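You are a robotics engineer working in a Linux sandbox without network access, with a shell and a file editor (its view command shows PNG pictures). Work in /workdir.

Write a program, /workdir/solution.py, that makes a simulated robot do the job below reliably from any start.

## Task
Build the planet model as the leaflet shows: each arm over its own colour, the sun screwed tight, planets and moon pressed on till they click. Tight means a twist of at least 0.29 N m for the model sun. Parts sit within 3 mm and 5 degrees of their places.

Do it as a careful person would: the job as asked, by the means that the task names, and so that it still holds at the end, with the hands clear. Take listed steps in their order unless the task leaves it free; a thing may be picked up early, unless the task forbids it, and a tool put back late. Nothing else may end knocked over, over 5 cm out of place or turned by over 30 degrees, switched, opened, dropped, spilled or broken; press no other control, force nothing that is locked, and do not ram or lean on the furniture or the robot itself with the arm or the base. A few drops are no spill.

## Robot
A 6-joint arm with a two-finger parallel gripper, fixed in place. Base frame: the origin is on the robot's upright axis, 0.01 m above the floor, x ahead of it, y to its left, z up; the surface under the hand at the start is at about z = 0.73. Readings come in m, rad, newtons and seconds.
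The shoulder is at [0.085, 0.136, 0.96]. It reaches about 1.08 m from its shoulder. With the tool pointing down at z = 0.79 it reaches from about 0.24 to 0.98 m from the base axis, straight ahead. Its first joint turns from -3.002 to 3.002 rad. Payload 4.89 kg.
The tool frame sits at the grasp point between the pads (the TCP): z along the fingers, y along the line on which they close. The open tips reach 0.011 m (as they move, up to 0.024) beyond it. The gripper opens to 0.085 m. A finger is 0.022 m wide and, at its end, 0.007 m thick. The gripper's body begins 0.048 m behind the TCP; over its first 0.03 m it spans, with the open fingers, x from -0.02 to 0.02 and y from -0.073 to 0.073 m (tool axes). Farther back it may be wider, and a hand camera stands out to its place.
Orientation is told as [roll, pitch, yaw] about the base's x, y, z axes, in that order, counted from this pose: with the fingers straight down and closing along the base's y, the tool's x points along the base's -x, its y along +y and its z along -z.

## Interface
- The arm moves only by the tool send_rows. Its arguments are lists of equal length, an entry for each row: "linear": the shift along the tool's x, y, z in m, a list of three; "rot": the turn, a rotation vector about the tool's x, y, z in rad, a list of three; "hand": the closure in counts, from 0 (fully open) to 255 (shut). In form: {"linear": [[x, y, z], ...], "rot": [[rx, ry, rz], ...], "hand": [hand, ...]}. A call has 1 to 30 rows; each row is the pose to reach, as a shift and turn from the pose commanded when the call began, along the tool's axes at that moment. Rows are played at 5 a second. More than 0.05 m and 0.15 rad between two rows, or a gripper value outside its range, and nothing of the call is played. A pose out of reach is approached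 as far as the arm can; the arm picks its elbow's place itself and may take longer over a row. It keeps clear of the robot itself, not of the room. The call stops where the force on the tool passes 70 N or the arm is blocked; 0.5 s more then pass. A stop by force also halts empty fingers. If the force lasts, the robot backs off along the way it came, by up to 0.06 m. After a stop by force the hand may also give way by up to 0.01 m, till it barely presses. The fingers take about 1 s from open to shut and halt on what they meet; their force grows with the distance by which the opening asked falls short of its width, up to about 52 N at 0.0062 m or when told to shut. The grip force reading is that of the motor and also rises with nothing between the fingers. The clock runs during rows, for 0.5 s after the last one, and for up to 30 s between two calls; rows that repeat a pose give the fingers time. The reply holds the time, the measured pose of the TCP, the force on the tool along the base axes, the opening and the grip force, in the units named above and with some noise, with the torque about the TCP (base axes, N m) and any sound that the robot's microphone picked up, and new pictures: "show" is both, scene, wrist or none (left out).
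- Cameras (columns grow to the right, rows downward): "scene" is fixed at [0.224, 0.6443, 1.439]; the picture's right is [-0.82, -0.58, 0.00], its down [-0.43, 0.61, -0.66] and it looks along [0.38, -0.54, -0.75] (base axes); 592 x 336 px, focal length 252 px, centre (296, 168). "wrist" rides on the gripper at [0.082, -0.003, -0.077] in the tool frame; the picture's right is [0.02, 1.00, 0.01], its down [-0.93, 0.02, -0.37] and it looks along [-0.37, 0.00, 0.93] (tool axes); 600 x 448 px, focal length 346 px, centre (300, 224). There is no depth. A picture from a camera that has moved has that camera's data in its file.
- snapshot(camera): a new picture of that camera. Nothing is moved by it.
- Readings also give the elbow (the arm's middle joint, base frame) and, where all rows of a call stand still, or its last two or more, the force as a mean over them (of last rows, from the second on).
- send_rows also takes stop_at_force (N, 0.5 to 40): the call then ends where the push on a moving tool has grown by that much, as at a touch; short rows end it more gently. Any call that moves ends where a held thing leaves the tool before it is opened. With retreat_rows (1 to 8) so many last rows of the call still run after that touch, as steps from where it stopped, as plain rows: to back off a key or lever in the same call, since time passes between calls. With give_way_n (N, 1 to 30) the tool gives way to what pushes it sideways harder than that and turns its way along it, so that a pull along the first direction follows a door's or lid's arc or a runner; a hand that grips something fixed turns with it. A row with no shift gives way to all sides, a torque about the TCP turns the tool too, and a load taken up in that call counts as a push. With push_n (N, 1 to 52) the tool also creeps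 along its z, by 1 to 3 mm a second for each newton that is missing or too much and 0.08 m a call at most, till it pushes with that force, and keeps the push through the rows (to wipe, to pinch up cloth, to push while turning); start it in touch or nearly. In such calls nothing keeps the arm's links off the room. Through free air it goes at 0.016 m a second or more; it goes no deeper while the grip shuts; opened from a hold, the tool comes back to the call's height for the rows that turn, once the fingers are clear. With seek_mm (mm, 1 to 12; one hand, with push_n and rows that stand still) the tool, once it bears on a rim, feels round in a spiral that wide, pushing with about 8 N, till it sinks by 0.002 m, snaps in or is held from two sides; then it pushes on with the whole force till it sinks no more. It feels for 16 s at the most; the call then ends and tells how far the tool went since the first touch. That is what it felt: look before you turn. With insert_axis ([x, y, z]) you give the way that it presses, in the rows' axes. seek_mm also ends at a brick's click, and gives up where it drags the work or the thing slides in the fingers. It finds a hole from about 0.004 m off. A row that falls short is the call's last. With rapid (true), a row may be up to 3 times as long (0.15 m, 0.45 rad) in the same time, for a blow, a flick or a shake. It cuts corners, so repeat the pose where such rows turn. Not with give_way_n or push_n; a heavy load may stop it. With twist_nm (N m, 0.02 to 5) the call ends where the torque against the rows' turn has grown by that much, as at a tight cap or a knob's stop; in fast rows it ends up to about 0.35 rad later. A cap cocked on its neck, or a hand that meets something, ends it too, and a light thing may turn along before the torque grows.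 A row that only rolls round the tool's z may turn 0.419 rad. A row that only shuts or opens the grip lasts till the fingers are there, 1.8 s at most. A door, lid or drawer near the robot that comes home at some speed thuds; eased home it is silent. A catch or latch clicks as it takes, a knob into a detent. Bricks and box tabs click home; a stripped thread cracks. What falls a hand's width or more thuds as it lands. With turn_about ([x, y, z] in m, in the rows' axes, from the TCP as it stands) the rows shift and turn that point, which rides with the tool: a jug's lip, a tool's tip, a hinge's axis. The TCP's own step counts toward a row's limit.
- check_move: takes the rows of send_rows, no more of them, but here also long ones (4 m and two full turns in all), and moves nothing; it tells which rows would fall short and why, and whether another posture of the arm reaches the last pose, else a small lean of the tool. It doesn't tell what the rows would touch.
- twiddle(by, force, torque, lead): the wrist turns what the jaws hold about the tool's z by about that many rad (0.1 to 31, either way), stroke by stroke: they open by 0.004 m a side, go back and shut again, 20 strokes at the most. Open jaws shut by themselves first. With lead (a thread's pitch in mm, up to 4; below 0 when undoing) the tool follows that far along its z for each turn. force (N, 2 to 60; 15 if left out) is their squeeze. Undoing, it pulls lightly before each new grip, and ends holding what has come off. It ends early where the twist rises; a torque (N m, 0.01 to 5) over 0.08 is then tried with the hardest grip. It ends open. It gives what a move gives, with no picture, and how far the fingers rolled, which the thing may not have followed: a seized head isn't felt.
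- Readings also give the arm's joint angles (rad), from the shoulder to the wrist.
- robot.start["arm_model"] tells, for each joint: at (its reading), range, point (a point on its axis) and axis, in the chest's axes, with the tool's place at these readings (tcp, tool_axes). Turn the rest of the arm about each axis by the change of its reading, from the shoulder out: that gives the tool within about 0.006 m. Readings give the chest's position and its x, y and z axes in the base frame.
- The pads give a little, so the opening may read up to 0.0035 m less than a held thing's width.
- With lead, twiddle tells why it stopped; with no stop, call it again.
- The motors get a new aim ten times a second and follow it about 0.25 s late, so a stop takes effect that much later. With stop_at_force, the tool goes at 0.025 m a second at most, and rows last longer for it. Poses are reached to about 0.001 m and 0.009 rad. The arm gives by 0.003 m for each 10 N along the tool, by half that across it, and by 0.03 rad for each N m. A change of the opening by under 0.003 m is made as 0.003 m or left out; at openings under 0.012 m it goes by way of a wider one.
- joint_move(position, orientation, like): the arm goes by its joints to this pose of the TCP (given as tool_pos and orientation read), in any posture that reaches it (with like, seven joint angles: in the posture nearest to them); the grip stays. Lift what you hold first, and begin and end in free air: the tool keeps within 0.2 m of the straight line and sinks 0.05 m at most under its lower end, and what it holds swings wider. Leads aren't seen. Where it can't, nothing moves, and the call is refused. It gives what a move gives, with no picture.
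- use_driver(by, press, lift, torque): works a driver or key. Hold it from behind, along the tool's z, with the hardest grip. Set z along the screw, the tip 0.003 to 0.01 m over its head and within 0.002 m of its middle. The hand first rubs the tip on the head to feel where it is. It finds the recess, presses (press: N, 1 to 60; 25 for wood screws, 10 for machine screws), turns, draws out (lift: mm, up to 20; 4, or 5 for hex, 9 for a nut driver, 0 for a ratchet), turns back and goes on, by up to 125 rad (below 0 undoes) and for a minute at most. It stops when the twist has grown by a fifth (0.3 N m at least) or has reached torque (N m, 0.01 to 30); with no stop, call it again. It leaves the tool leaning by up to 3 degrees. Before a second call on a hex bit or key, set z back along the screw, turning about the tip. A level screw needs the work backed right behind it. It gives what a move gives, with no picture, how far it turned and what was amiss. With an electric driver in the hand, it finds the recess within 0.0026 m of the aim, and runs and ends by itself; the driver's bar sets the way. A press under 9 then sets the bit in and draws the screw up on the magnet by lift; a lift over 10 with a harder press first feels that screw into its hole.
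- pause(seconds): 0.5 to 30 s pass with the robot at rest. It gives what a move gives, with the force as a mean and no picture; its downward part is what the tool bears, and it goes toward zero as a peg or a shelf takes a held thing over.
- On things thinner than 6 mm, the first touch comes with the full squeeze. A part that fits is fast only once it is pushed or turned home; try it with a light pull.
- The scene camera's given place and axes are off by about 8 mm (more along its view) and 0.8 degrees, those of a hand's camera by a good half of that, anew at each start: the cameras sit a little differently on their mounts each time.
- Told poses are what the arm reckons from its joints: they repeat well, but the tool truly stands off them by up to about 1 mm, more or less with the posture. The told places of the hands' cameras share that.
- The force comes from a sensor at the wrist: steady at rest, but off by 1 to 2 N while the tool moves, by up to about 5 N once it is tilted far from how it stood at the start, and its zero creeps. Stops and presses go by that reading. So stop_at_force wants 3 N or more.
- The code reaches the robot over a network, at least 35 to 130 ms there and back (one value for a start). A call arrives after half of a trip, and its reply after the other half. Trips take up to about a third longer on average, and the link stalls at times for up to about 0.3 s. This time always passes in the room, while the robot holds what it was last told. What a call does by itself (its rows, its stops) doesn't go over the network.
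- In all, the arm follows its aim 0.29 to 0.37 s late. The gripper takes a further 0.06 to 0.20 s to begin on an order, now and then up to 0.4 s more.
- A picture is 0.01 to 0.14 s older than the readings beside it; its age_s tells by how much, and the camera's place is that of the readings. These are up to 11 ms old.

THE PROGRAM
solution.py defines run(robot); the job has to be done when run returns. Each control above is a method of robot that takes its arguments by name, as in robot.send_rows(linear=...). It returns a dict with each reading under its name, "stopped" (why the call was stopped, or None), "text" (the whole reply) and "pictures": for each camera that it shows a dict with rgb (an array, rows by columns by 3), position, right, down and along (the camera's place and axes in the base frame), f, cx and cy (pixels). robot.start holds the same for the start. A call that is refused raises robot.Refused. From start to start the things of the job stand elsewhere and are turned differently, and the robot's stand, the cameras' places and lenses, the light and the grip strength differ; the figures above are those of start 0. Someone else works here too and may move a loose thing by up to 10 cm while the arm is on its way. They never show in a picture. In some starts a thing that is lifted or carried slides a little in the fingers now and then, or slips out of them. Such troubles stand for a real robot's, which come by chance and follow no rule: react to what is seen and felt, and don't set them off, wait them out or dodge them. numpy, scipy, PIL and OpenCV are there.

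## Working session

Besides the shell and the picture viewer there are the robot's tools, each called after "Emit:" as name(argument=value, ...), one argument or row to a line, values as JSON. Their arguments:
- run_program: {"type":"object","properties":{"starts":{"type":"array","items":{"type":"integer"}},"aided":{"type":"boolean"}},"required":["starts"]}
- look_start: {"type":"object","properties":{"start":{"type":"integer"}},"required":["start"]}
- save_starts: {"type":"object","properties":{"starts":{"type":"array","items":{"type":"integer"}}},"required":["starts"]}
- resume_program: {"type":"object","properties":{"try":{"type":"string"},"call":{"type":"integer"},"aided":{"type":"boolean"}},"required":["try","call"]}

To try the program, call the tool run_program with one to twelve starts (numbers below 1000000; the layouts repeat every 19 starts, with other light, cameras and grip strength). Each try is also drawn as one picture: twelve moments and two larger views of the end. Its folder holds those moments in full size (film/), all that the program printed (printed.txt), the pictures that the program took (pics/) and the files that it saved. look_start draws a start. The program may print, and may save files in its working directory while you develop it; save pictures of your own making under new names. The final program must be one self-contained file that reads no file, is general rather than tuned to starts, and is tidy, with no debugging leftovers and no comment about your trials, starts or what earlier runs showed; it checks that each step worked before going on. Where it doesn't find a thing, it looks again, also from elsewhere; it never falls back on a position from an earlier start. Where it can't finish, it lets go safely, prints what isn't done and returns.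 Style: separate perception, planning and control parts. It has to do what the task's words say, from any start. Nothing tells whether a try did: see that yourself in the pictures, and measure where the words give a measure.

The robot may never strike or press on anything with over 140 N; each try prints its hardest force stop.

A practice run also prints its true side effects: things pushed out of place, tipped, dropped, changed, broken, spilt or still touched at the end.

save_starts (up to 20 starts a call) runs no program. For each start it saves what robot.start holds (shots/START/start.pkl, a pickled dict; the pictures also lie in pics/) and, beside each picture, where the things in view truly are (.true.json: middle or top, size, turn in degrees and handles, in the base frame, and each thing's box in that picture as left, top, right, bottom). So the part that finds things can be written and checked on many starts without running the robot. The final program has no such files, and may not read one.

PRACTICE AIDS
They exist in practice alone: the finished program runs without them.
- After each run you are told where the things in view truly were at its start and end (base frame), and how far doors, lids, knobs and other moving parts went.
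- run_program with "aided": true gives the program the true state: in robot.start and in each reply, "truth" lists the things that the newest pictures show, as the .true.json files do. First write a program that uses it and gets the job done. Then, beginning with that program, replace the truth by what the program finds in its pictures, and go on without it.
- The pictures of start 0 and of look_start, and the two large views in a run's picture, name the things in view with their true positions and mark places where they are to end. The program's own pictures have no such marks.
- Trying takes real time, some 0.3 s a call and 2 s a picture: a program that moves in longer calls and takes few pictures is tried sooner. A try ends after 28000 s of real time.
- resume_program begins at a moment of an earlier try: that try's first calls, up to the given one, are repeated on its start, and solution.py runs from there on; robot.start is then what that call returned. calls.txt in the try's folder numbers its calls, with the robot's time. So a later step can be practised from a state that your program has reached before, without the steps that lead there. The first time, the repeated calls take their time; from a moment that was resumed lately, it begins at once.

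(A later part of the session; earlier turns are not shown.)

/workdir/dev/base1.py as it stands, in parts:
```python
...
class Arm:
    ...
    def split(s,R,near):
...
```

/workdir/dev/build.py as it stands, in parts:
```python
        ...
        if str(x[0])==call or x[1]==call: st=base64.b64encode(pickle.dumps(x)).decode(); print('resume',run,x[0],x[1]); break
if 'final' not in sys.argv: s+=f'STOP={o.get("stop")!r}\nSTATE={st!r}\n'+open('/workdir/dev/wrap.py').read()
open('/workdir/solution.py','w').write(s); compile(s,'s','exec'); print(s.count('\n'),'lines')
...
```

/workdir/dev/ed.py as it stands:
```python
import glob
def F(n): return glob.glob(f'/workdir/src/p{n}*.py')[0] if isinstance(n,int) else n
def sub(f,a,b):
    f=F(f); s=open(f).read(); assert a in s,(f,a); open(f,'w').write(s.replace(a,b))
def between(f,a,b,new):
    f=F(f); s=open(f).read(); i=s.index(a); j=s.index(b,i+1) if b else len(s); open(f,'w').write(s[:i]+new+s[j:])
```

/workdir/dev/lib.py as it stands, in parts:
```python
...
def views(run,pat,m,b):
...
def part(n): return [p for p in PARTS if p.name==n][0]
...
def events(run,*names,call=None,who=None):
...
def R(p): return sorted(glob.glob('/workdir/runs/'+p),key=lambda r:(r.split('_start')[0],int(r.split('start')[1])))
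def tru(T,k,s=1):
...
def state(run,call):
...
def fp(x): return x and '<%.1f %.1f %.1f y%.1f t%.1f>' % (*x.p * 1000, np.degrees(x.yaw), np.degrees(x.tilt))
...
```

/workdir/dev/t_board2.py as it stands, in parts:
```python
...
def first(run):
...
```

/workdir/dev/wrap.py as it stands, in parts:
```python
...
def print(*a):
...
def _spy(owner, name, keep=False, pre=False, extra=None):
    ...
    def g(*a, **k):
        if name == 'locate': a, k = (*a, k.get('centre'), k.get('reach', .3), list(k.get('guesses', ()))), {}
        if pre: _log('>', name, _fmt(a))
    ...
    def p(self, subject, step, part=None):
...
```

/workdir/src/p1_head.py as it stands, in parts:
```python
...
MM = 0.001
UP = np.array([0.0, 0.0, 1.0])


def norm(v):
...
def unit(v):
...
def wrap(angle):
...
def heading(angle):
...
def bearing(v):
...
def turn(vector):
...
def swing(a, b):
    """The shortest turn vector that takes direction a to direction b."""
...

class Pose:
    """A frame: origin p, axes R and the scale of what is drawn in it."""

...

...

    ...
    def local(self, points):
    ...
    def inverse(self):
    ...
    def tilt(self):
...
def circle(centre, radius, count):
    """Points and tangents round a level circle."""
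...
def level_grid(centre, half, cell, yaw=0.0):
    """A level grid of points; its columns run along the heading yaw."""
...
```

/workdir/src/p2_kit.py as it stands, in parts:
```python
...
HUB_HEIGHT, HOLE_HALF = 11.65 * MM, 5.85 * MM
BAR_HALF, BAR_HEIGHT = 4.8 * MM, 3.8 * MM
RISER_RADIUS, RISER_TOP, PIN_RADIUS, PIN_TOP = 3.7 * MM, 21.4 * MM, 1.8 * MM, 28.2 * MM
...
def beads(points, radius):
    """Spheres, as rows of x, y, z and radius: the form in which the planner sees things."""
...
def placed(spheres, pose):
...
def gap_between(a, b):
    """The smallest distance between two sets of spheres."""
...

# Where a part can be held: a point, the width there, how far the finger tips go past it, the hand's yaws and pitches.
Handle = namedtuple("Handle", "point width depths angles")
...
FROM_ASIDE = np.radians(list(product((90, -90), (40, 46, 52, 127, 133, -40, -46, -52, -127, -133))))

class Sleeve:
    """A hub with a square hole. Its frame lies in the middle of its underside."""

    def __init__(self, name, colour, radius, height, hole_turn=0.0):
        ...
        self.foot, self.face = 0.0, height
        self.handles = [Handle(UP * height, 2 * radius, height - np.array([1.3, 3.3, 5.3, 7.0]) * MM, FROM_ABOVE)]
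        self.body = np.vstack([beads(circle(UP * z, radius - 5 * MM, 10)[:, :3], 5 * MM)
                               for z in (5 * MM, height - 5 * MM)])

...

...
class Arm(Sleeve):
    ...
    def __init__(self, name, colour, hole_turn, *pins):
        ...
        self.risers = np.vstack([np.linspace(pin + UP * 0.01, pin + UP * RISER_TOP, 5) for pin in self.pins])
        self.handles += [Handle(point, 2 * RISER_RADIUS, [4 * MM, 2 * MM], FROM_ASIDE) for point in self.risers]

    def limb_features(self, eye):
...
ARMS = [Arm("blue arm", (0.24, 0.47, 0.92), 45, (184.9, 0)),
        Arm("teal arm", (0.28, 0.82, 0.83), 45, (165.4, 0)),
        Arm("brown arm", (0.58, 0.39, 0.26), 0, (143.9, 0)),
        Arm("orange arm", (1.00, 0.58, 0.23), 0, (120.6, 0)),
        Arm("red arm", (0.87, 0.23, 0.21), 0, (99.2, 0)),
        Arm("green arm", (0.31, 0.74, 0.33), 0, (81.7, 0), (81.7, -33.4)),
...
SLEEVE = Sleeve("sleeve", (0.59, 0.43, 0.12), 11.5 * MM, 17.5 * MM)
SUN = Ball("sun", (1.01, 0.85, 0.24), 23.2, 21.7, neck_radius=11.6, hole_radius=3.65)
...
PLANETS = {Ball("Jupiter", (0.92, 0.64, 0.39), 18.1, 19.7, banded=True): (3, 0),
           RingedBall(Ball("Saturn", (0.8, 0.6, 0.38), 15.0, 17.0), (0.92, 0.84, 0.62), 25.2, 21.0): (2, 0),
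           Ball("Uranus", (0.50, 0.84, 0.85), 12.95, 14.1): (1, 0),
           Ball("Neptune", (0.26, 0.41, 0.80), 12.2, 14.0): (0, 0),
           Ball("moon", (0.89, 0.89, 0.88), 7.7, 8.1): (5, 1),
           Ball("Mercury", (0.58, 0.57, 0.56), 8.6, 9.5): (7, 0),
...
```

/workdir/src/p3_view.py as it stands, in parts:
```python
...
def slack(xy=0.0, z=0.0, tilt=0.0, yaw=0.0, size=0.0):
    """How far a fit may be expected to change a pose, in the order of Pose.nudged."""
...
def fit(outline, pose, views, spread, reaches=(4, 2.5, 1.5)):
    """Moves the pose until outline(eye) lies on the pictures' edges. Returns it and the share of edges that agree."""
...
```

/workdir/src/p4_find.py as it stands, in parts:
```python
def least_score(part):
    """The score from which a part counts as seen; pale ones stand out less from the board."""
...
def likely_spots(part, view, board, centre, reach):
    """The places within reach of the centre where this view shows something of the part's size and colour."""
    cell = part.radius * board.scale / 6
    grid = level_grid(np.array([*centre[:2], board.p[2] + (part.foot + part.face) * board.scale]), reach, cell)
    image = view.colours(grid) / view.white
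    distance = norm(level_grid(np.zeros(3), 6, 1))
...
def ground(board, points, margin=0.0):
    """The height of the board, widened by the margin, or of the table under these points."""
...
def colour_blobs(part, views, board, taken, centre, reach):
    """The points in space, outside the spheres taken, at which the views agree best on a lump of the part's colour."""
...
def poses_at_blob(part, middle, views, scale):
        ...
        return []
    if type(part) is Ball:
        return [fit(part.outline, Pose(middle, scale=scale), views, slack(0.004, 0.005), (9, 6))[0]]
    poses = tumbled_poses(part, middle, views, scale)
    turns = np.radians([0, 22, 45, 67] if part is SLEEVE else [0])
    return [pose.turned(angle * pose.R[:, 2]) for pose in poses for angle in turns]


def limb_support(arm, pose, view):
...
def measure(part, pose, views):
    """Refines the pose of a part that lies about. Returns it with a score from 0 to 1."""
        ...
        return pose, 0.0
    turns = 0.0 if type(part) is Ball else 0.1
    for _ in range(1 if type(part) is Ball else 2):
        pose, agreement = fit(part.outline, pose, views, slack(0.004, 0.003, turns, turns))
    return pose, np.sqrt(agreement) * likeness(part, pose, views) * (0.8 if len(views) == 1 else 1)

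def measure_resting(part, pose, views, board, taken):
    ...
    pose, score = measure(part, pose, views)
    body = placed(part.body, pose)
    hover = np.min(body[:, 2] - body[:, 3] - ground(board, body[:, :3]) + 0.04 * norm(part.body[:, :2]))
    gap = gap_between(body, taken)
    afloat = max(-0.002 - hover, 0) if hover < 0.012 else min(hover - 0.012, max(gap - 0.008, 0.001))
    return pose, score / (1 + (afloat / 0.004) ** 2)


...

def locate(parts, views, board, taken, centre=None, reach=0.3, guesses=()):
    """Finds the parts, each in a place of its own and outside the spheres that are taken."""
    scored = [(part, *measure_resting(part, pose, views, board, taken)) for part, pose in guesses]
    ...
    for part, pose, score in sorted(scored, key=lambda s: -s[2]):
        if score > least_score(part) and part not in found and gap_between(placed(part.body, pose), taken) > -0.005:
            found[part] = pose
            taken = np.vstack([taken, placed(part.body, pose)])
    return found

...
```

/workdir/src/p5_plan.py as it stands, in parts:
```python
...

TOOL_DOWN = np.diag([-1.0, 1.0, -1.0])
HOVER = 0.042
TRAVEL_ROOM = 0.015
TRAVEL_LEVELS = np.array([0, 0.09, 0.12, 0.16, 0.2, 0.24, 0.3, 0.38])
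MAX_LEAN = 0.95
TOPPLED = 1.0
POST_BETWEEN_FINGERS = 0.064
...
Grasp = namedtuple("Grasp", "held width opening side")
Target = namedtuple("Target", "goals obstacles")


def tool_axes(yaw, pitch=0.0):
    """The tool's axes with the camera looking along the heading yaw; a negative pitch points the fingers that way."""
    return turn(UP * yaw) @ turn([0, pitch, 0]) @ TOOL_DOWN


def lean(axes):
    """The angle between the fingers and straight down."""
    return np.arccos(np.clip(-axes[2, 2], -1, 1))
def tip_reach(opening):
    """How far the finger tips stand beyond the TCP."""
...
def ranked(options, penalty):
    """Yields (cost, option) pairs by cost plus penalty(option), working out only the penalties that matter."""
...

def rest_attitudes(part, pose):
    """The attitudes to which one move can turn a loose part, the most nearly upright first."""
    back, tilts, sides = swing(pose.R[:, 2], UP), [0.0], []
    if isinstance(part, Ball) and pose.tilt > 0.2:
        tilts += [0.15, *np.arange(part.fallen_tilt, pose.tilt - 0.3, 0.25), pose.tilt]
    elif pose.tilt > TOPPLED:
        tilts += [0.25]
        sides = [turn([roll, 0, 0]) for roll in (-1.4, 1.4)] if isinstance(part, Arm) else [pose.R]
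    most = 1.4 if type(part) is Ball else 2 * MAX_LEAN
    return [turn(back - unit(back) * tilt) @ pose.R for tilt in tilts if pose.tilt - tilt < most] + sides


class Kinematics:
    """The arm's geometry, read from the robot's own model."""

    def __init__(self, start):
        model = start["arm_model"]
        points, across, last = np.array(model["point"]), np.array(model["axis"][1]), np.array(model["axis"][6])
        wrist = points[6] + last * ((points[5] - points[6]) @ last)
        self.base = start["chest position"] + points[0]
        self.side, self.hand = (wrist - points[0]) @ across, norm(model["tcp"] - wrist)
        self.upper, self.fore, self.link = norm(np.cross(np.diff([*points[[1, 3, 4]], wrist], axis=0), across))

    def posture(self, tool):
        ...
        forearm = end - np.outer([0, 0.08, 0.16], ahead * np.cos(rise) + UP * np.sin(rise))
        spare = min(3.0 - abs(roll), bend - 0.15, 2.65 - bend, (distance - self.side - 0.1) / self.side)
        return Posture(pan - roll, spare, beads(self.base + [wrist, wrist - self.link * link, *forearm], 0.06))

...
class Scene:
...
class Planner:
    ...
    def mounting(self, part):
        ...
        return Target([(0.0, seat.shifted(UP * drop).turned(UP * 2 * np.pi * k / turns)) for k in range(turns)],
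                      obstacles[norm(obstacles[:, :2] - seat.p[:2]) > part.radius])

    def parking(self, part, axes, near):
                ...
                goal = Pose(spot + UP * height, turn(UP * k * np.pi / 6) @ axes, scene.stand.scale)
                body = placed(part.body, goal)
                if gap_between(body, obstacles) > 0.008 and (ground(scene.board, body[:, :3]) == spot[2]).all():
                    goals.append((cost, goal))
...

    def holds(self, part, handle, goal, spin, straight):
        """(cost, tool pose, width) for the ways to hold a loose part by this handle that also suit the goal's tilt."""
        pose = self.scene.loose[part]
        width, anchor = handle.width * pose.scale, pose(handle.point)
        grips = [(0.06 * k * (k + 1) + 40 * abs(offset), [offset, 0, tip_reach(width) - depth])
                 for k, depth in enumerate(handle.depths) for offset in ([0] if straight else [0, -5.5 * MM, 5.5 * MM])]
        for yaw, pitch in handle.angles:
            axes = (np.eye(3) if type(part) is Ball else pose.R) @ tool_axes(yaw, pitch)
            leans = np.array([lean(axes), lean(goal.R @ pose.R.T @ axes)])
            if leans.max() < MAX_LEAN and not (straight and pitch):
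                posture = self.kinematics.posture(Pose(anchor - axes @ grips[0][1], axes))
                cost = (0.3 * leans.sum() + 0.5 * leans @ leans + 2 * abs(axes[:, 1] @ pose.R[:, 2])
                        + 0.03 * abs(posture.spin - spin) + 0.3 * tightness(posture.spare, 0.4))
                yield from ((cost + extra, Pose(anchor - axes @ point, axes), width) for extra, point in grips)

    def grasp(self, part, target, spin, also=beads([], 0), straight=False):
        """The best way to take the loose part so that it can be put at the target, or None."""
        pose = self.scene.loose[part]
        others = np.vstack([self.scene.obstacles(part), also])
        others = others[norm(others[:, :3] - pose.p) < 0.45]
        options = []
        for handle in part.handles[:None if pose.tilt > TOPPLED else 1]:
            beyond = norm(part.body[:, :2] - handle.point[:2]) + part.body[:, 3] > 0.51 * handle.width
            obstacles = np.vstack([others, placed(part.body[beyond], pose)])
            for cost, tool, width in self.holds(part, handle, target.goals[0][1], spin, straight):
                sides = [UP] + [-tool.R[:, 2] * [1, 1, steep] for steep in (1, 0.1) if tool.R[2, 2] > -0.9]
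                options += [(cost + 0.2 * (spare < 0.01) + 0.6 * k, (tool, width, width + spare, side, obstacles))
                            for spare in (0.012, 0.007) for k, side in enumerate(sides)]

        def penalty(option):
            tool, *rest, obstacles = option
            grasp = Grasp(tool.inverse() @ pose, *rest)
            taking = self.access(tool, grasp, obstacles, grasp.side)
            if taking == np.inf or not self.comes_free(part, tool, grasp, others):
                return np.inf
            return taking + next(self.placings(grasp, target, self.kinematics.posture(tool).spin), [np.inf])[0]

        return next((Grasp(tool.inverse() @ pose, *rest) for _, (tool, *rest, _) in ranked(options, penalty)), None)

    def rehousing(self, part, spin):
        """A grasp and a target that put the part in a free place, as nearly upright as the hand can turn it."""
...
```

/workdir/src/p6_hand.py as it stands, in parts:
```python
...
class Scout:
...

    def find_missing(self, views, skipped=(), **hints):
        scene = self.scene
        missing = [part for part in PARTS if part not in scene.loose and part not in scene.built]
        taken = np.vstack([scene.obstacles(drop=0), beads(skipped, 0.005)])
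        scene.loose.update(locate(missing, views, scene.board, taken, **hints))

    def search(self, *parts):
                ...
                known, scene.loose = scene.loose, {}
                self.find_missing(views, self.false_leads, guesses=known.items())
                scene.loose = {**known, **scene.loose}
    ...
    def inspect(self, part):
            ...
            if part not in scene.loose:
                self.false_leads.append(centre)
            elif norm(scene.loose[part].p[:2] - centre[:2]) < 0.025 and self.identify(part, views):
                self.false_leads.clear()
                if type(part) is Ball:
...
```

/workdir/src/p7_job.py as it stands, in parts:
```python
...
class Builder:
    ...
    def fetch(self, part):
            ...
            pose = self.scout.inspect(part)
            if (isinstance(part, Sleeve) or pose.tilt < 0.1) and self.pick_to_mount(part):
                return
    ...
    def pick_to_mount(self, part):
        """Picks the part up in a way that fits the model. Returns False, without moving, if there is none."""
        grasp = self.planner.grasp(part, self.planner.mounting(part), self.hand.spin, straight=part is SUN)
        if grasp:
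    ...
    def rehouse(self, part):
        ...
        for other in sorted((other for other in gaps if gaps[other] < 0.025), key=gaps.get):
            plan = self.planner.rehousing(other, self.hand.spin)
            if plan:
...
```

View /workdir/tmp/m.png

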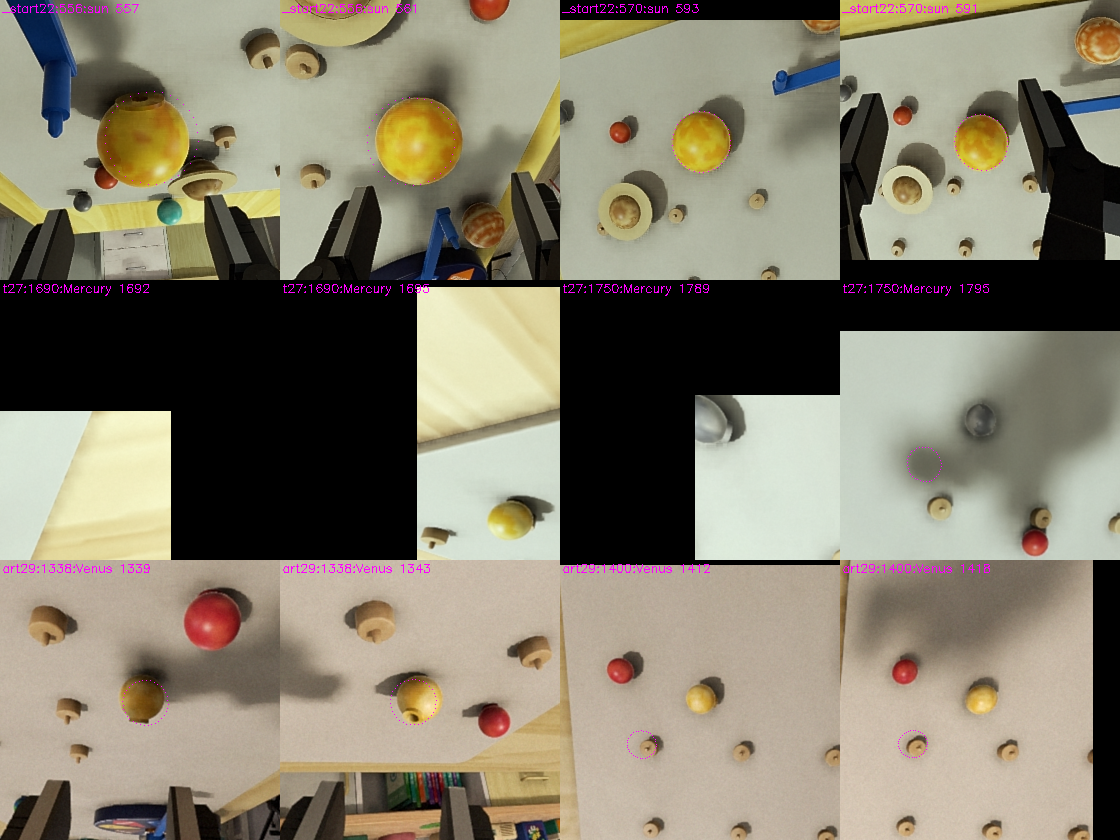

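```bash
cd /workdir/dev && cat > t_roll.py <<'EOF'
from lib import *
rng=np.random.default_rng(0); N=0; bad=0; t0=time.time()
for run in R(sys.argv[1]):
    for n,c,a,r,T in events(run,'refresh',who=[p.name for p in [SUN,*PLANETS] if type(p) is Ball]):
        _,k,V,centre=a; t=tru(T,k)
        if not t or norm(np.array(t['centre'])-centre)>.02 or len(V)<3: continue
        sc,_=state(run,max(c,60)); cen=np.array(t['centre'])+heading(rng.random()*7)*.02
        F=locate([k],V,sc.board,sc.fixtures(),cen,.15); N+=1
        ref=max([measure(k,fit(k.outline,Pose(np.array(t['centre'])+d,scale=sc.board.scale),V,slack(.004,.005),(9,6))[0],V) for d in rng.normal(size=(4,3))*.001],key=lambda x:x[1])
        if k not in F or norm(F[k].p-ref[0].p)>.001: bad+=1; print(run[14:],c,k.name,fp(ref[0]),'%.2f'%ref[1],fp(F.get(k)),k in F and '%.2f'%measure(k,F[k],V)[1],[np.round((b-ref[0].p)*1e3) for b in colour_blobs(k,V,sc.board,sc.fixtures(),cen,.15)][:2])
print(N,bad,time.time()-t0)
EOF
python t_roll.py '026_start2[279]'
```

```text
026_start22 2098 moon <825.2 177.4 753.4 y0.0 t0.0> 0.36 None False [array([ 81., 140.,  20.]), array([114., 150.,   2.])]
026_start22 2122 Mercury <629.3 -186.1 754.5 y0.0 t0.0> 0.54 None False [array([-104.,  105.,   -8.]), array([16., 22., 54.])]
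026_start22 2146 Venus <846.2 -58.1 756.6 y0.0 t0.0> 0.56 None False [array([-55.,  20.,  48.]), array([ -89., -134.,   10.])]
026_start27 1410 Neptune <800.4 -180.2 771.1 y0.0 t0.0> 0.68 <799.7 -181.3 770.7 y0.0 t0.0> 0.68 [array([ 3.,  0., -3.]), array([ -9., -38.,  19.])]
026_start27 1673 Mercury <679.4 -340.1 757.3 y0.0 t0.0> 0.41 <697.4 -329.1 767.2 y0.0 t0.0> 0.19 [array([149., -95.,  68.]), array([ 62., -36.,  89.])]
026_start27 1998 Mercury <740.1 238.0 766.6 y0.0 t0.0> 0.59 None False [array([-9., 41., 38.]), array([-46., -12.,  64.])]
026_start27 2050 Mercury <739.9 238.4 766.3 y0.0 t0.0> 0.52 <740.2 235.0 765.0 y0.0 t0.0> 0.25 [array([-11.,  41.,  38.]), array([-50.,  -9.,  59.])]
026_start29 453 sun <525.2 -247.2 759.4 y0.0 t0.0> 0.58 None False [array([11.,  1.,  3.]), array([ 72., -86.,  59.])]
026_start29 1117 moon <865.0 148.3 737.7 y0.0 t0.0> 0.35 None False [array([ 71., 111.,  48.]), array([134.,  15.,  16.])]
026_start29 1143 Mercury <579.8 -185.7 747.3 y0.0 t0.0> 0.53 None False [array([ 10., -57.,  81.]), array([-19., -73.,  65.])]
026_start29 1170 Mercury <606.5 397.9 747.1 y0.0 t0.0> 0.59 <605.2 398.1 746.6 y0.0 t0.0> 0.59 [array([-87., 115.,  14.]), array([-120.,  137.,   -2.])]
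026_start29 1196 Mercury <606.3 397.5 747.2 y0.0 t0.0> 0.53 <605.2 397.2 747.2 y0.0 t0.0> 0.53 [array([-100.,  -92.,   24.]), array([-98., 121.,   8.])]
026_start29 1222 Mercury <607.0 397.8 747.1 y0.0 t0.0> 0.61 None False [array([-98., -92.,  24.]), array([-113.,   12.,    3.])]
026_start29 1248 Mercury <605.9 397.4 747.2 y0.0 t0.0> 0.56 None False [array([-95., -89.,  24.]), array([-88., 117.,  14.])]
026_start29 1274 Mercury <606.8 397.3 747.1 y0.0 t0.0> 0.62 <605.3 396.6 747.7 y0.0 t0.0> 0.62 [array([-99., -93.,  24.]), array([ 30., -73.,  76.])]
026_start29 1343 Venus <622.4 -171.5 748.0 y0.0 t0.0> 0.43 None False [array([ 32., -12.,  51.]), array([91., 44., 51.])]
026_start29 1382 Venus <621.0 -168.9 748.2 y0.0 t0.0> 0.52 None False [array([-100.,   51.,   76.]), array([-40., -11.,  76.])]
026_start29 1609 Earth <754.4 116.2 750.0 y0.0 t0.0> 0.62 None False [array([-45., 121.,  49.]), array([-61.,  -7.,  62.])]
75 18 19.000271320343018
```

```bash
cd /workdir/dev && cp -r ../src /tmp/src_a && cat > /tmp/e.py <<'EOF'
import sys; sys.path.insert(0,'/workdir/dev')
from ed import *
sub(4,'''    cell = part.radius * board.scale / 6
    grid = level_grid(np.array([*centre[:2], board.p[2] + (part.foot + part.face) * board.scale]), reach, cell)
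''','''    middle = np.array([*centre[:2], board.p[2] + (part.foot + part.face) * board.scale])
    grid = level_grid(middle, reach, part.radius * board.scale / 6)
    if type(part) is Ball:  # seen at a slant, a ball covers a longer patch of the grid
        ray = unit(middle - view.camera.p)
        away = heading(bearing(ray))
        grid += ((grid - middle) @ away)[..., None] * away * (1 / abs(ray[2]) - 1)
''')
sub(4,'''    turns = 0.0 if type(part) is Ball else 0.1
    for _ in range(1 if type(part) is Ball else 2):
        pose, agreement = fit(part.outline, pose, views, slack(0.004, 0.003, turns, turns))
''','''    if type(part) is Ball:
        widest = max(0.3 * part.radius * views[0].f / norm(views[0].camera.p - pose.p), 4)
        pose, agreement = fit(part.outline, pose, views, slack(0.004, 0.003), np.geomspace(widest, 1.5, 5))
    else:
        for _ in range(2):
            pose, agreement = fit(part.outline, pose, views, slack(0.004, 0.003, 0.1, 0.1))
''')
EOF
python /tmp/e.py; python t_roll.py '026*'
```

```text
026_start28 1218 moon <933.3 131.8 739.5 y0.0 t0.0> 0.37 None False [array([148., 104.,  35.]), array([-49., -89.,  62.])]
026_start30 1063 moon <844.1 219.2 748.6 y0.0 t0.0> 0.37 <845.0 218.2 747.3 y0.0 t0.0> 0.37 [array([73., 20., 48.]), array([37., 35., 67.])]
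136 2 25.00740933418274
```

```bash
cd /workdir/dev && cat > /tmp/e.py <<'EOF'
import sys; sys.path.insert(0,'/workdir/dev')
from ed import *
sub(4,'''def locate(parts, views, board, taken, centre=None, reach=0.3, guesses=()):
    """Finds the parts, each in a place of its own and outside the spheres that are taken."""''','''def locate(parts, views, board, taken, centre=None, reach=0.3, guesses=(), skipped=()):
    """Finds the parts, each in a place of its own, outside the spheres that are taken and not at the points skipped."""''')
sub(4,'''        if score > least_score(part) and part not in found and gap_between(placed(part.body, pose), taken) > -0.005:
            found[part] = pose
            taken = np.vstack([taken, placed(part.body, pose)])
''','''        body = placed(part.body, pose)
        if (score > least_score(part) and part not in found and gap_between(body, taken) > -0.005
                and all(norm((pose(UP * part.face) - point)[:2]) > 0.005 for point in skipped)):
            found[part] = pose
            taken = np.vstack([taken, body])
''')
sub(6,'''    def find_missing(self, views, skipped=(), **hints):''','''    def find_missing(self, views, **hints):''')
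sub(6,'''        taken = np.vstack([scene.obstacles(drop=0), beads(skipped, 0.005)])
        scene.loose.update(locate(missing, views, scene.board, taken, **hints))
''','''        scene.loose.update(locate(missing, views, scene.board, scene.obstacles(drop=0), **hints))
''')
sub(6,"self.find_missing(views, self.false_leads, guesses=known.items())","self.find_missing(views, guesses=known.items(), skipped=self.false_leads)")
sub(6,'''                self.false_leads.append(centre)
''','''                self.false_leads.append(centre)
                self.find_missing(self.look_around(centre, 3, 0.3, 0.3), skipped=self.false_leads)
''')
sub('/workdir/dev/wrap.py',"list(k.get('guesses', ()))), {}","list(k.get('guesses', ())), list(k.get('skipped', ()))), {}")
EOF
python /tmp/e.py; cat t_plan.py t_surv.py
```

```text
from lib import *
kin=Kinematics(pickle.load(open('/workdir/shots/0/start.pkl','rb')))
rng=np.random.default_rng(0)
def desc(k,g,P):
    t=P@g.held.inverse(); a=g.held(UP*k.face)
    return 'lean%.0f off%.0f d%.1f sp%.0f'%(np.degrees(lean(t.R)),a[0]*1e3,(tip_reach(2*k.radius*P.scale)-a[2])*1e3,(g.opening-2*k.radius*P.scale)*1e3)
for run,st,m,b,T in data():
    if sys.argv[1:] and run.split('start')[1] not in sys.argv[1:]: continue
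    V=views(run,'*survey*',m,b)+views(run,'*_cal*',m,b)
    sc=Scene(); sc.stand=st; sc.board=refine_board(b,V); sc.leaflet=find_leaflet(V,sc.board); sc.sectors=read_sectors(V,st)
    sc.loose=true_poses(T,st.scale); pl=Planner(sc,kin)
    for k,P in sc.loose.items():
        t=np.radians(P.t['tilt'])
        if isinstance(k,Ball):
            P.R=turn(heading(rng.uniform(0,7))*t)
            if k.name=='Saturn': P.p+=P.R[:,2]*.004
        else: P.p[2]=ground(sc.board,P.p)
    t0=time.time(); print(run,len(sc.loose),'in way',[k.name for k in PARTS if k in sc.loose and pl.in_the_way(k)],'%.1fs'%(time.time()-t0))
    for k in PARTS:
        if k in sc.loose:
            for it in range(5):
                t0=time.time(); P=sc.loose[k]; tg=pl.mounting(k)
                g=None if isinstance(k,Ball) and P.tilt>.15 else pl.grasp(k,tg,0,straight=k is SUN); direct=bool(g)
                if not g:
                    r=pl.rehousing(k,0)
                    if not r: print('   ',k.name,'NO PLAN %.1fs'%(time.time()-t0)); break
                    g,tg=r
                t1=time.time(); tool=P@g.held.inverse(); goal=next(pl.placings(g,tg,kin.posture(tool).spin))[1]; del sc.loose[k]
                rt=pl.carrying_route(backed_off(tool,HOVER,g.side),(goal@g.held.inverse()).shifted(UP*(.09 if isinstance(k,Sleeve) and direct else HOVER)),2*k.radius,body_at(k,g.held))
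                if len(sys.argv)==2 or not direct or not rt or lean(tool.R)>.05 or time.time()-t0>2: print('   ',k.name,'r%.2f'%norm(P.p[:2]),'' if direct else 'PARK %.0f->%.0f'%(np.degrees(P.tilt),np.degrees(goal.tilt)),desc(k,g,P),g.side is UP,rt and ['%d@%d'%(1e3*(c.p[2]-b.p[2]),1e3*norm((c.p-rt[-1].p)[:2])) for c in [tool]+rt],'%.1f+%.1fs'%(t1-t0,time.time()-t1))
                if direct: break
                sc.loose[k]=goal
            sc.loose.pop(k,None)
        sc.built.append(k)
from lib import *
seen=set()
for run in R(sys.argv[1])[::-1]:
    s=run.split('start')[1]
    if s in seen: continue
    seen.add(s)
    n,c,(b0,V),b1,T=next(events(run,'refine_board')); t0=time.time(); b=refine_board(b0,V); t1=time.time()
    n,c,a,r,T=next(events(run,'calibrate')); sc=Scene(); sc.stand=r[0]; sc.board=b; sc.leaflet=find_leaflet(V,b)
    n,c,a,r,T=next(events(run,'locate')); t2=time.time()
    r=locate(PARTS,V,b,sc.fixtures()); t3=time.time()
    TP=true_poses([t for c,t in T.values()],b.scale); out=[]
    for k in PARTS:
        P=TP.get(k)
        out.append('%2.0f%s '%(100*measure(k,r[k],V)[1] if k in r else 0,'?' if P is None else ' ' if k in r and norm(r[k].p-P.p)<.009 and (not isinstance(k,Arm) or abs(wrap(r[k].yaw-P.yaw))<.1) else '!'))
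    print('%2s'%s,''.join(out),'%.0f %.0f'%(norm(b.p-b1.p)*1000,np.degrees(wrap(b.yaw-b1.yaw))),sc.leaflet is not None,'%.1f %.1f'%(t1-t0,t3-t2),flush=True)
```

```bash
cd /workdir/dev && cat > t_top.py <<'EOF'
from lib import *
from scipy.optimize import minimize
def rests(k):
    pts=[circle(UP*z,k.radius,90)[:,:3] for z in (0,k.height)]; m=[(np.pi*k.radius**2-4*HOLE_HALF**2)*k.height]; c=[UP*k.height/2]
    if isinstance(k,Arm):
        for a,b in k.bars:
            s=unit(np.cross(UP,b-a))*BAR_HALF; e=unit(b-a)*BAR_HALF
            pts.append([q+t+UP*z for q in (a,b+e) for t in (s,-s) for z in (0,BAR_HEIGHT)]); m.append(norm(b-a)*2*BAR_HALF*BAR_HEIGHT); c.append((a+b)/2+UP*BAR_HEIGHT/2)
        for p in k.pins:
            pts+=[circle(p+UP*RISER_TOP,RISER_RADIUS,24)[:,:3],circle(p+UP*PIN_TOP,PIN_RADIUS*.6,12)[:,:3]]; m.append(np.pi*RISER_RADIUS**2*.019); c.append(p+UP*.013)
    P=np.vstack(pts); com=np.average(c,0,m); out=[]; rng=np.random.default_rng(0)
    for _ in range(60):
        u=unit(rng.normal(size=3))
        for st in np.geomspace(.03,.002,400):
            U=unit(u+st*rng.normal(size=(12,3))); U[0]=u; u=U[((com-P)@U.T).max(0).argmin()]
        for o in out:
            if abs(o[0][2]-u[2])<.06 and (o[0]@u>.95 or k is SLEEVE): o[1]+=1; break
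        else: out.append([u,1,-(P@u).min()])
    return out
rng=np.random.default_rng(int(sys.argv[2]) if sys.argv[2:] else 0)
def desc(k,g,P):
    t=P@g.held.inverse(); return 'w%.0f l%.0f'%(g.width*1e3,np.degrees(lean(t.R)))
RS=pickle.load(open('/workdir/tmp/rests.pkl','rb')) if os.path.exists('/workdir/tmp/rests.pkl') else {k.name:rests(k) for k in ARMS+[SLEEVE]}
pickle.dump(RS,open('/workdir/tmp/rests.pkl','wb'))
run=R(sys.argv[1])[0]; calls={}
f=open(run+'/states.pkl','rb')
while True:
    try: x=pickle.load(f); calls[x[1]]=x[0]
    except EOFError: break
for k in ARMS+[SLEEVE]:
    if sys.argv[3:] and k.name.split()[0] not in sys.argv[3:]: continue
    for u,n,h in RS[k.name]:
        if u[2]>.95 or (k is SLEEVE and u[2]<-.9): continue
        sc,pl=state(run,calls[k.name]); sc.loose.pop(k,None); ob=sc.obstacles()
        while True:
            p=sc.stand.p+heading(rng.random()*7)*rng.uniform(.1,.3)
            P=Pose(p+UP*h*sc.stand.scale,turn(UP*rng.random()*7)@turn(swing(u,UP)),sc.stand.scale); B=placed(k.body,P)
            if gap_between(B,ob)>.002 and (ground(sc.board,B[:,:3])==sc.board.p[2]).all(): break
        sc.loose[k]=P; s='%s n%d r%.2f gap%.0f t%.0f:'%(k.name,n,norm(p[:2]),gap_between(B,ob)*1e3,np.degrees(P.tilt)); t0=time.time()
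        for it in range(5):
            P=sc.loose[k]; g=pl.grasp(k,pl.mounting(k),0)
            if g: s+=' MOUNT '+desc(k,g,P); break
            r=pl.rehousing(k,0)
            if not r: s+=' NO PLAN'; break
            g,tg=r; goal=next(pl.placings(g,tg,0))[1]; s+=' [%s l%.0f]->%.0f'%(desc(k,g,P),np.degrees(lean((goal@g.held.inverse()).R)),np.degrees(goal.tilt))
            uu,_,hh=max(RS[k.name],key=lambda o:o[0]@goal.R[2] if k is not SLEEVE else -abs(o[0][2]-goal.R[2,2]))
            if k is SLEEVE and abs(uu[2])<.5: uu=goal.R[2]
            sc.loose[k]=Pose([*goal.p[:2],sc.board.p[2]+hh*goal.scale],turn(swing(goal.R@uu,UP))@goal.R,goal.scale)
        print(s,'%.0fs'%(time.time()-t0),flush=True)
EOF
timeout 550 python t_top.py 026_start28
```

```text
blue arm n10 r0.78 gap3 t90: NO PLAN 1s
blue arm n13 r0.88 gap13 t90: MOUNT w28 l54 1s
blue arm n12 r0.83 gap44 t175: NO PLAN 1s
blue arm n1 r0.77 gap8 t140: [w7 l7 l53]->80 MOUNT w28 l54 1s
teal arm n10 r0.84 gap14 t90: NO PLAN 2s
teal arm n12 r0.89 gap4 t90: NO PLAN 1s
teal arm n13 r0.83 gap21 t175: NO PLAN 1s
teal arm n1 r0.82 gap9 t145: NO PLAN 0s
brown arm n10 r0.89 gap44 t90: NO PLAN 3s
brown arm n13 r0.82 gap4 t90: NO PLAN 1s
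brown arm n13 r0.88 gap30 t174: NO PLAN 0s
orange arm n10 r0.79 gap15 t90: NO PLAN 3s
orange arm n12 r0.80 gap7 t90: NO PLAN 4s
orange arm n14 r0.83 gap8 t173: NO PLAN 1s
red arm n10 r0.87 gap82 t90: NO PLAN 1s
red arm n13 r0.83 gap3 t90: NO PLAN 2s
red arm n13 r0.84 gap41 t172: NO PLAN 1s
green arm n9 r0.84 gap14 t90: MOUNT w7 l50 1s
green arm n8 r0.88 gap6 t90: NO PLAN 5s
green arm n18 r0.92 gap15 t170: NO PLAN 1s
green arm n1 r0.90 gap12 t94: NO PLAN 1s
yellow arm n10 r0.77 gap2 t90: NO PLAN 2s
yellow arm n14 r0.89 gap106 t90: NO PLAN 1s
yellow arm n13 r0.84 gap66 t168: NO PLAN 1s
grey arm n10 r0.69 gap20 t90: NO PLAN 3s
grey arm n13 r0.67 gap35 t90: NO PLAN 3s
grey arm n13 r0.82 gap5 t165: NO PLAN 0s
sleeve n39 r0.60 gap4 t90: NO PLAN 2s
```

```bash
cd /workdir/dev && cat > /tmp/e.py <<'EOF'
import sys; sys.path.insert(0,'/workdir/dev')
from ed import *
sub(5,'''TOOL_DOWN = np.diag([-1.0, 1.0, -1.0])
''','')
sub(1,'''UP = np.array([0.0, 0.0, 1.0])
''','''UP = np.array([0.0, 0.0, 1.0])
TOOL_DOWN = np.diag([-1.0, 1.0, -1.0])
''')
between(5,'def tool_axes(','def lean(','')
sub(1,'''class Pose:
''','''def tool_axes(yaw, pitch=0.0):
    """The tool's axes with the camera looking along the heading yaw; a negative pitch points the fingers that way."""
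    return turn(UP * yaw) @ turn([0, pitch, 0]) @ TOOL_DOWN


class Pose:
''')
between(2,'# Where a part can be held','class Sleeve:','''def attitudes(yaws, pitches):
    """The tool's axes for all these angles, given in degrees."""
    return np.array([tool_axes(*angles) for angles in np.radians(list(product(yaws, pitches)))])


# Where a part can be held: a point, the width there, how far the finger tips go past it, the tool's axes, its most lean.
Handle = namedtuple("Handle", "point width depths axes lean", defaults=[MAX_LEAN])
FROM_ABOVE = attitudes(range(0, 360, 10), range(-48, 49, 6))
FROM_ANYWHERE = attitudes(range(0, 360, 10), range(-180, 180, 6))
ACROSS_BAR = attitudes((0, 180), range(-180, 180, 6))
ON_FACES = turn([np.pi / 2, 0, 0]) @ ACROSS_BAR


''')
sub(5,'MAX_LEAN = 0.95\n','')
sub(2,'''# Where a part can be held''','''MAX_LEAN = 0.95
# Where a part can be held''')
sub(2,'''        self.handles = [Handle(UP * height, 2 * radius, height - np.array([1.3, 3.3, 5.3, 7.0]) * MM, FROM_ABOVE)]
''','''        self.handles = [Handle(UP * height, 2 * radius, height - np.array([1.3, 3.3, 5.3, 7.0]) * MM, FROM_ABOVE),
                        Handle(UP * height / 2, 2 * radius, [6 * MM, 4 * MM], FROM_ANYWHERE),
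                        Handle(UP * height / 2, height, [0, -4 * MM], ON_FACES)]
''')
sub(2,'''        self.handles += [Handle(point, 2 * RISER_RADIUS, [4 * MM, 2 * MM], FROM_ASIDE) for point in self.risers]
''','''        self.handles += [Handle(point - UP * BAR_HEIGHT / 2, 2 * BAR_HALF, [8 * MM, 4 * MM, MM], ACROSS_BAR, 1.45)
                         for point in self.spine[4::3]]
''')
between(5,'def rest_attitudes(','class Kinematics','''def rest_attitudes(part, pose):
    """The attitudes in which one move can leave a loose part, the best first. Hubs fall upright from a slant."""
    back, tilts, slants = swing(pose.R[:, 2], UP), [0.0], []
    if isinstance(part, Ball) and pose.tilt > 0.2:
        tilts += [0.15, *np.arange(part.fallen_tilt, pose.tilt - 0.3, 0.25), pose.tilt]
    elif isinstance(part, Arm) and pose.tilt > TOPPLED:
        slants = [turn([roll, 0, 0]) for roll in (-0.9, 0.9)] + [turn([0, -rise, 0]) for rise in (0.7, 0.85, 0.99)]
        tilts = [pose.tilt]
    elif pose.tilt > TOPPLED:
        tilts = [0.3, 0.55, pose.tilt]
    most = 1.4 if type(part) is Ball else 2 * MAX_LEAN
    return slants + [turn(back - unit(back) * tilt) @ pose.R for tilt in tilts if pose.tilt - tilt < most]


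def settled(part, pose, board):
    """About where a part comes to rest that is let go on the board in this pose."""
    if isinstance(part, Ball) or pose.tilt > TOPPLED:
        return pose
    return Pose([*pose.p[:2], board.p[2]], turn(UP * pose.yaw), pose.scale)


''')
sub(5,'''        spare = min(3.0 - abs(roll), bend - 0.15, 2.65 - bend, (distance - self.side - 0.1) / self.side)
''','''        spare = min(3.0 - abs(roll), bend - 0.15, 2.65 - bend, (distance - self.side - 0.1) / self.side,
                    2 * np.arccos(abs(z @ across)) - 0.8)
''')
sub(5,'''                body = placed(part.body, goal)
                if gap''','''                body = np.vstack([placed(part.body, pose) for pose in (goal, settled(part, goal, scene.board))])
                if gap''')
between(5,'    def holds(','    def rehousing(','''    def holds(self, part, handle, goal, spin, straight):
        """(cost, tool pose) for the ways to hold a loose part by this handle that also suit the goal's tilt."""
        pose = self.scene.loose[part]
        anchor, reach = pose(handle.point), tip_reach(handle.width * pose.scale)
        grips = [(0.06 * k * (k + 1) + 40 * abs(offset), [offset, 0, reach - depth])
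                 for k, depth in enumerate(handle.depths) for offset in ([0] if straight else [0, -5.5 * MM, 5.5 * MM])]
        for axes in handle.axes if type(part) is Ball else pose.R @ handle.axes:
            leans = np.array([lean(axes), lean(goal.R @ pose.R.T @ axes)])
            if leans.max() < handle.lean and not (straight and leans[0] > 0.01):
                posture = self.kinematics.posture(Pose(anchor - axes @ grips[0][1], axes))
                cost = (0.3 * leans.sum() + 0.5 * leans @ leans + 2 * abs(axes[:, 1] @ pose.R[:, 2]) * (part.face == 0)
                        + 0.03 * abs(posture.spin - spin) + 0.3 * tightness(posture.spare, 0.4))
                yield from ((cost + extra, Pose(anchor - axes @ point, axes)) for extra, point in grips)

    def grasp(self, part, target, spin, also=beads([], 0)):
        """The best way to take the loose part so that it can be put at the target, or None."""
        pose = self.scene.loose[part]
        own, others = placed(part.body, pose), np.vstack([self.scene.obstacles(part), also])
        others = others[norm(others[:, :3] - pose.p) < 0.45]
        options = []
        for handle in part.handles[:1 if target.final else None]:
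            width = handle.width * pose.scale
            for cost, tool in self.holds(part, handle, target.goals[0][1], spin, part is SUN and target.final):
                sides = [UP] + [-tool.R[:, 2] * [1, 1, steep] for steep in (1, 0.1) if tool.R[2, 2] > -0.9]
                options += [(cost + 0.2 * (spare < 0.01) + 0.6 * k, (tool, width, width + spare, side))
                            for spare in (0.012, 0.007) for k, side in enumerate(sides)]

        def penalty(option):
            tool, *rest = option
            grasp, (_, aside, ahead) = Grasp(tool.inverse() @ pose, *rest), tool.local(own[:, :3]).T
            pinched = (abs(aside) + own[:, 3] < 0.52 * grasp.width) & (ahead > -0.015)
            taking = self.access(tool, grasp, np.vstack([others, own[~pinched]]), grasp.side)
            if taking == np.inf or not self.comes_free(part, tool, grasp, others):
                return np.inf
            return taking + next(self.placings(grasp, target, self.kinematics.posture(tool).spin), [np.inf])[0]

        return next((Grasp(tool.inverse() @ pose, *rest) for _, (tool, *rest) in ranked(options, penalty)), None)

''')
sub(5,'''Target = namedtuple("Target", "goals obstacles")''','''# Poses at which a part may be let go, each with a cost; what stands round them; whether they are on the model.
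Target = namedtuple("Target", "goals obstacles final", defaults=[False])''')
sub(5,"obstacles[norm(obstacles[:, :2] - seat.p[:2]) > part.radius])","obstacles[norm(obstacles[:, :2] - seat.p[:2]) > part.radius], final=True)")
sub(7,", self.hand.spin, straight=part is SUN)",", self.hand.spin)")
sub(7,"if (isinstance(part, Sleeve) or pose.tilt < 0.1) and self.pick_to_mount(part):","if pose.tilt < (0.6 if isinstance(part, Sleeve) else 0.1) and self.pick_to_mount(part):")
sub('/workdir/dev/t_plan.py',",straight=k is SUN","")
sub('/workdir/dev/t_top.py',"g=pl.grasp(k,pl.mounting(k),0)","g=P.tilt<.6 and pl.grasp(k,pl.mounting(k),0)")
sub('/workdir/dev/t_top.py',"            if k is SLEEVE and abs","            if goal.tilt<1: uu,hh=UP,0\n            if k is SLEEVE and abs")
EOF
python /tmp/e.py; timeout 570 python t_top.py 026_start28
```

```text
Traceback (most recent call last):
  File "/workdir/dev/t_top.py", line 1, in <module>
    from lib import *
  File "/workdir/dev/lib.py", line 2, in <module>
    for f in sorted(glob.glob('/workdir/src/p*.py')): exec(compile(open(f).read(),f,'exec'))
                                                      ~~~~^^^^^^^^^^^^^^^^^^^^^^^^^^^^^^^^^^
  File "/workdir/src/p2_kit.py", line 186, in <module>
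    RingedBall(Ball("Saturn", (0.8, 0.6, 0.38), 15.0, 17.0), (0.92, 0.84, 0.62), 25.2, 21.0): (2, 0),
    ~~~~~~~~~~^^^^^^^^^^^^^^^^^^^^^^^^^^^^^^^^^^^^^^^^^^^^^^^^^^^^^^^^^^^^^^^^^^^^^^^^^^^^^^
  File "/workdir/src/p2_kit.py", line 159, in __init__
    self.handles = [self.handles[0]._replace(angles=FROM_ANYWHERE)]
                    ~~~~~~~~~~~~~~~~~~~~~~~~^^^^^^^^^^^^^^^^^^^^^^
TypeError: Got unexpected field names: ['angles']
```

```bash
cd /workdir/dev && sed -i 's/_replace(angles=FROM_ANYWHERE)/_replace(axes=FROM_ANYWHERE)/' ../src/p2_kit.py; timeout 570 python t_top.py 026_start28
```

```text
blue arm n10 r0.78 gap3 t90: [w11 l9 l39]->52 MOUNT w28 l0 2s
blue arm n13 r0.88 gap13 t90: [w11 l3 l39]->52 MOUNT w28 l0 1s
blue arm n12 r0.83 gap44 t175: [w9 l1 l1]->175 [w9 l1 l1]->175 [w9 l1 l1]->175 [w9 l1 l1]->175 [w9 l1 l1]->175 13s
blue arm n1 r0.77 gap8 t140: [w9 l40 l40]->140 [w9 l40 l40]->140 [w9 l40 l40]->140 [w9 l40 l40]->140 [w9 l40 l40]->140 20s
teal arm n10 r0.84 gap14 t90: [w11 l27 l27]->90 [w11 l3 l38]->52 MOUNT w28 l0 22s
teal arm n12 r0.89 gap4 t90: [w11 l3 l38]->52 MOUNT w28 l6 2s
teal arm n13 r0.83 gap21 t175: [w9 l61 l74]->40 MOUNT w28 l6 2s
teal arm n1 r0.82 gap9 t145: [w9 l38 l38]->145 [w9 l35 l35]->145 [w9 l35 l35]->145 [w9 l35 l35]->145 [w9 l35 l35]->145 21s
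brown arm n10 r0.89 gap44 t90: [w11 l4 l38]->52 MOUNT w28 l0 1s
brown arm n13 r0.82 gap4 t90: [w11 l2 l39]->52 MOUNT w28 l0 2s
brown arm n13 r0.88 gap30 t174: [w9 l60 l74]->40 MOUNT w28 l0 2s
orange arm n10 r0.79 gap15 t90: [w11 l2 l39]->52 MOUNT w28 l0 1s
orange arm n12 r0.80 gap7 t90: NO PLAN 8s
orange arm n14 r0.83 gap8 t173: [w9 l47 l77]->49 MOUNT w28 l0 4s
red arm n10 r0.87 gap82 t90: [w11 l1 l39]->52 MOUNT w28 l0 1s
red arm n13 r0.83 gap3 t90: [w11 l1 l39]->52 MOUNT w28 l6 5s
red arm n13 r0.84 gap41 t172: [w9 l52 l71]->49 MOUNT w28 l0 6s
green arm n9 r0.84 gap14 t90: [w11 l0 l39]->52 MOUNT w28 l30 30s
green arm n8 r0.88 gap6 t90: [w11 l5 l40]->52 MOUNT w28 l24 4s
green arm n18 r0.92 gap15 t170: [w9 l32 l81]->57 MOUNT w28 l6 7s
green arm n1 r0.90 gap12 t94: [w28 l51 l49]->52 MOUNT w28 l0 3s
yellow arm n10 r0.77 gap2 t90: [w11 l2 l39]->52 MOUNT w28 l0 5s
yellow arm n14 r0.89 gap106 t90: [w11 l2 l39]->52 MOUNT w28 l0 2s
yellow arm n13 r0.84 gap66 t168: [w9 l0 l0]->168 [w28 l0 l0]->168 [w28 l0 l0]->168 [w28 l0 l0]->168 [w28 l0 l0]->168 11s
grey arm n10 r0.69 gap20 t90: [w11 l38 l38]->90 [w11 l4 l39]->52 MOUNT w28 l0 8s
grey arm n13 r0.67 gap35 t90: [w11 l10 l38]->52 MOUNT w28 l0 1s
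grey arm n13 r0.82 gap5 t165: [w9 l57 l59]->49 MOUNT w28 l0 16s
sleeve n39 r0.60 gap4 t90: [w17 l26 l26]->90 [w23 l13 l53]->32 MOUNT w23 l0 9s
```

```bash
cd /workdir/dev && cat > t_top2.py <<'EOF'
from lib import *
import collections
RS=pickle.load(open('/workdir/tmp/rests.pkl','rb')); k=part(sys.argv[2]+' arm'); run=R(sys.argv[1])[0]
sc,pl=state(run,int(sys.argv[3])); sc.loose.pop(k,None)
u,n,h=min(RS[k.name],key=lambda o:o[0][2]); A=turn(swing(u,UP))
tg=pl.parking(k,A,sc.stand.p); print(len(tg.goals),fp(sc.stand),fp(sc.board))
for c,g in tg.goals[:14]:
    sc.loose[k]=g; s=fp(g)
    for ax in rest_attitudes(k,g)[2:5]:
        t=pl.parking(k,ax,g.p); N=collections.Counter(); 
        pc=pl.placings
        def spy(*a): N['pl']+=1; return pc(*a)
        pl.placings=spy; gr=t.goals and pl.grasp(k,t,0); pl.placings=pc
        s+=' | %d goals %d picks %s'%(len(t.goals),N['pl'],bool(gr))
        if gr: break
    print(s,flush=True)
EOF
timeout 280 python t_top2.py 026_start28 blue 60 & timeout 280 python t_top2.py 026_start28 yellow 320 > /tmp/o2; wait; cat /tmp/o2
```

```text
15 <667.4 157.0 741.3 y17.5 t0.0> <746.9 200.3 741.3 y-88.3 t0.0>
<661.8 291.8 753.8 y-3.9 t175.2> | 12 goals 0 picks False | 13 goals 0 picks False | 13 goals 84 picks False
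<661.8 291.8 753.8 y26.1 t175.2> | 12 goals 0 picks False | 13 goals 0 picks False | 13 goals 24 picks False
<661.8 291.8 753.8 y116.1 t175.2> | 12 goals 43 picks True
<769.0 248.0 753.8 y56.1 t175.2> | 14 goals 0 picks False | 15 goals 0 picks False | 15 goals 0 picks False
<769.0 248.0 753.8 y86.1 t175.2> | 14 goals 0 picks False | 15 goals 14 picks False | 15 goals 28 picks True
<769.0 248.0 753.8 y116.1 t175.2> | 14 goals 8 picks True
<769.0 248.0 753.8 y146.1 t175.2> | 14 goals 8 picks True
<732.0 305.6 753.8 y-33.9 t175.2> | 11 goals 0 picks False | 12 goals 4 picks False | 12 goals 21 picks True
<732.0 305.6 753.8 y26.1 t175.2> | 11 goals 0 picks False | 12 goals 0 picks False | 12 goals 0 picks False
<732.0 305.6 753.8 y86.1 t175.2> | 11 goals 0 picks False | 12 goals 10 picks False | 12 goals 14 picks True
<798.8 37.2 753.8 y176.1 t175.2> | 15 goals 0 picks False | 16 goals 28 picks True
<798.8 37.2 753.8 y-123.9 t175.2> | 15 goals 0 picks False | 16 goals 24 picks True
<798.8 37.2 753.8 y56.1 t175.2> | 15 goals 0 picks False | 16 goals 0 picks False | 16 goals 34 picks True
<647.3 385.4 753.8 y-3.9 t175.2> | 13 goals 0 picks False | 14 goals 0 picks False | 14 goals 37 picks True
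44 <665.7 156.8 741.3 y17.5 t0.0> <746.9 200.3 741.3 y-88.3 t0.0>
<661.8 291.8 755.2 y177.6 t168.0> | 46 goals 11 picks True
<661.8 291.8 755.2 y-152.4 t168.0> | 46 goals 0 picks False | 46 goals 0 picks False | 46 goals 83 picks True
<661.8 291.8 755.2 y-32.4 t168.0> | 46 goals 14 picks False | 46 goals 24 picks False | 46 goals 13 picks True
<661.8 291.8 755.2 y-2.4 t168.0> | 46 goals 0 picks False | 46 goals 52 picks False | 46 goals 16 picks True
<661.8 291.8 755.2 y27.6 t168.0> | 46 goals 4 picks False | 46 goals 64 picks False | 46 goals 570 picks False
<661.8 291.8 755.2 y87.6 t168.0> | 46 goals 85 picks True
<661.8 291.8 755.2 y117.6 t168.0> | 46 goals 95 picks True
<661.8 291.8 755.2 y147.6 t168.0> | 46 goals 42 picks True
<769.0 248.0 755.2 y177.6 t168.0> | 48 goals 0 picks False | 48 goals 0 picks False | 48 goals 0 picks False
<769.0 248.0 755.2 y-2.4 t168.0> | 48 goals 0 picks False | 48 goals 0 picks False | 48 goals 6 picks False
<769.0 248.0 755.2 y27.6 t168.0> | 48 goals 0 picks False | 48 goals 0 picks False | 48 goals 0 picks False
<769.0 248.0 755.2 y57.6 t168.0> | 48 goals 0 picks False | 48 goals 0 picks False | 48 goals 56 picks True
<769.0 248.0 755.2 y87.6 t168.0> | 48 goals 168 picks True
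<769.0 248.0 755.2 y117.6 t168.0> | 48 goals 147 picks True
```

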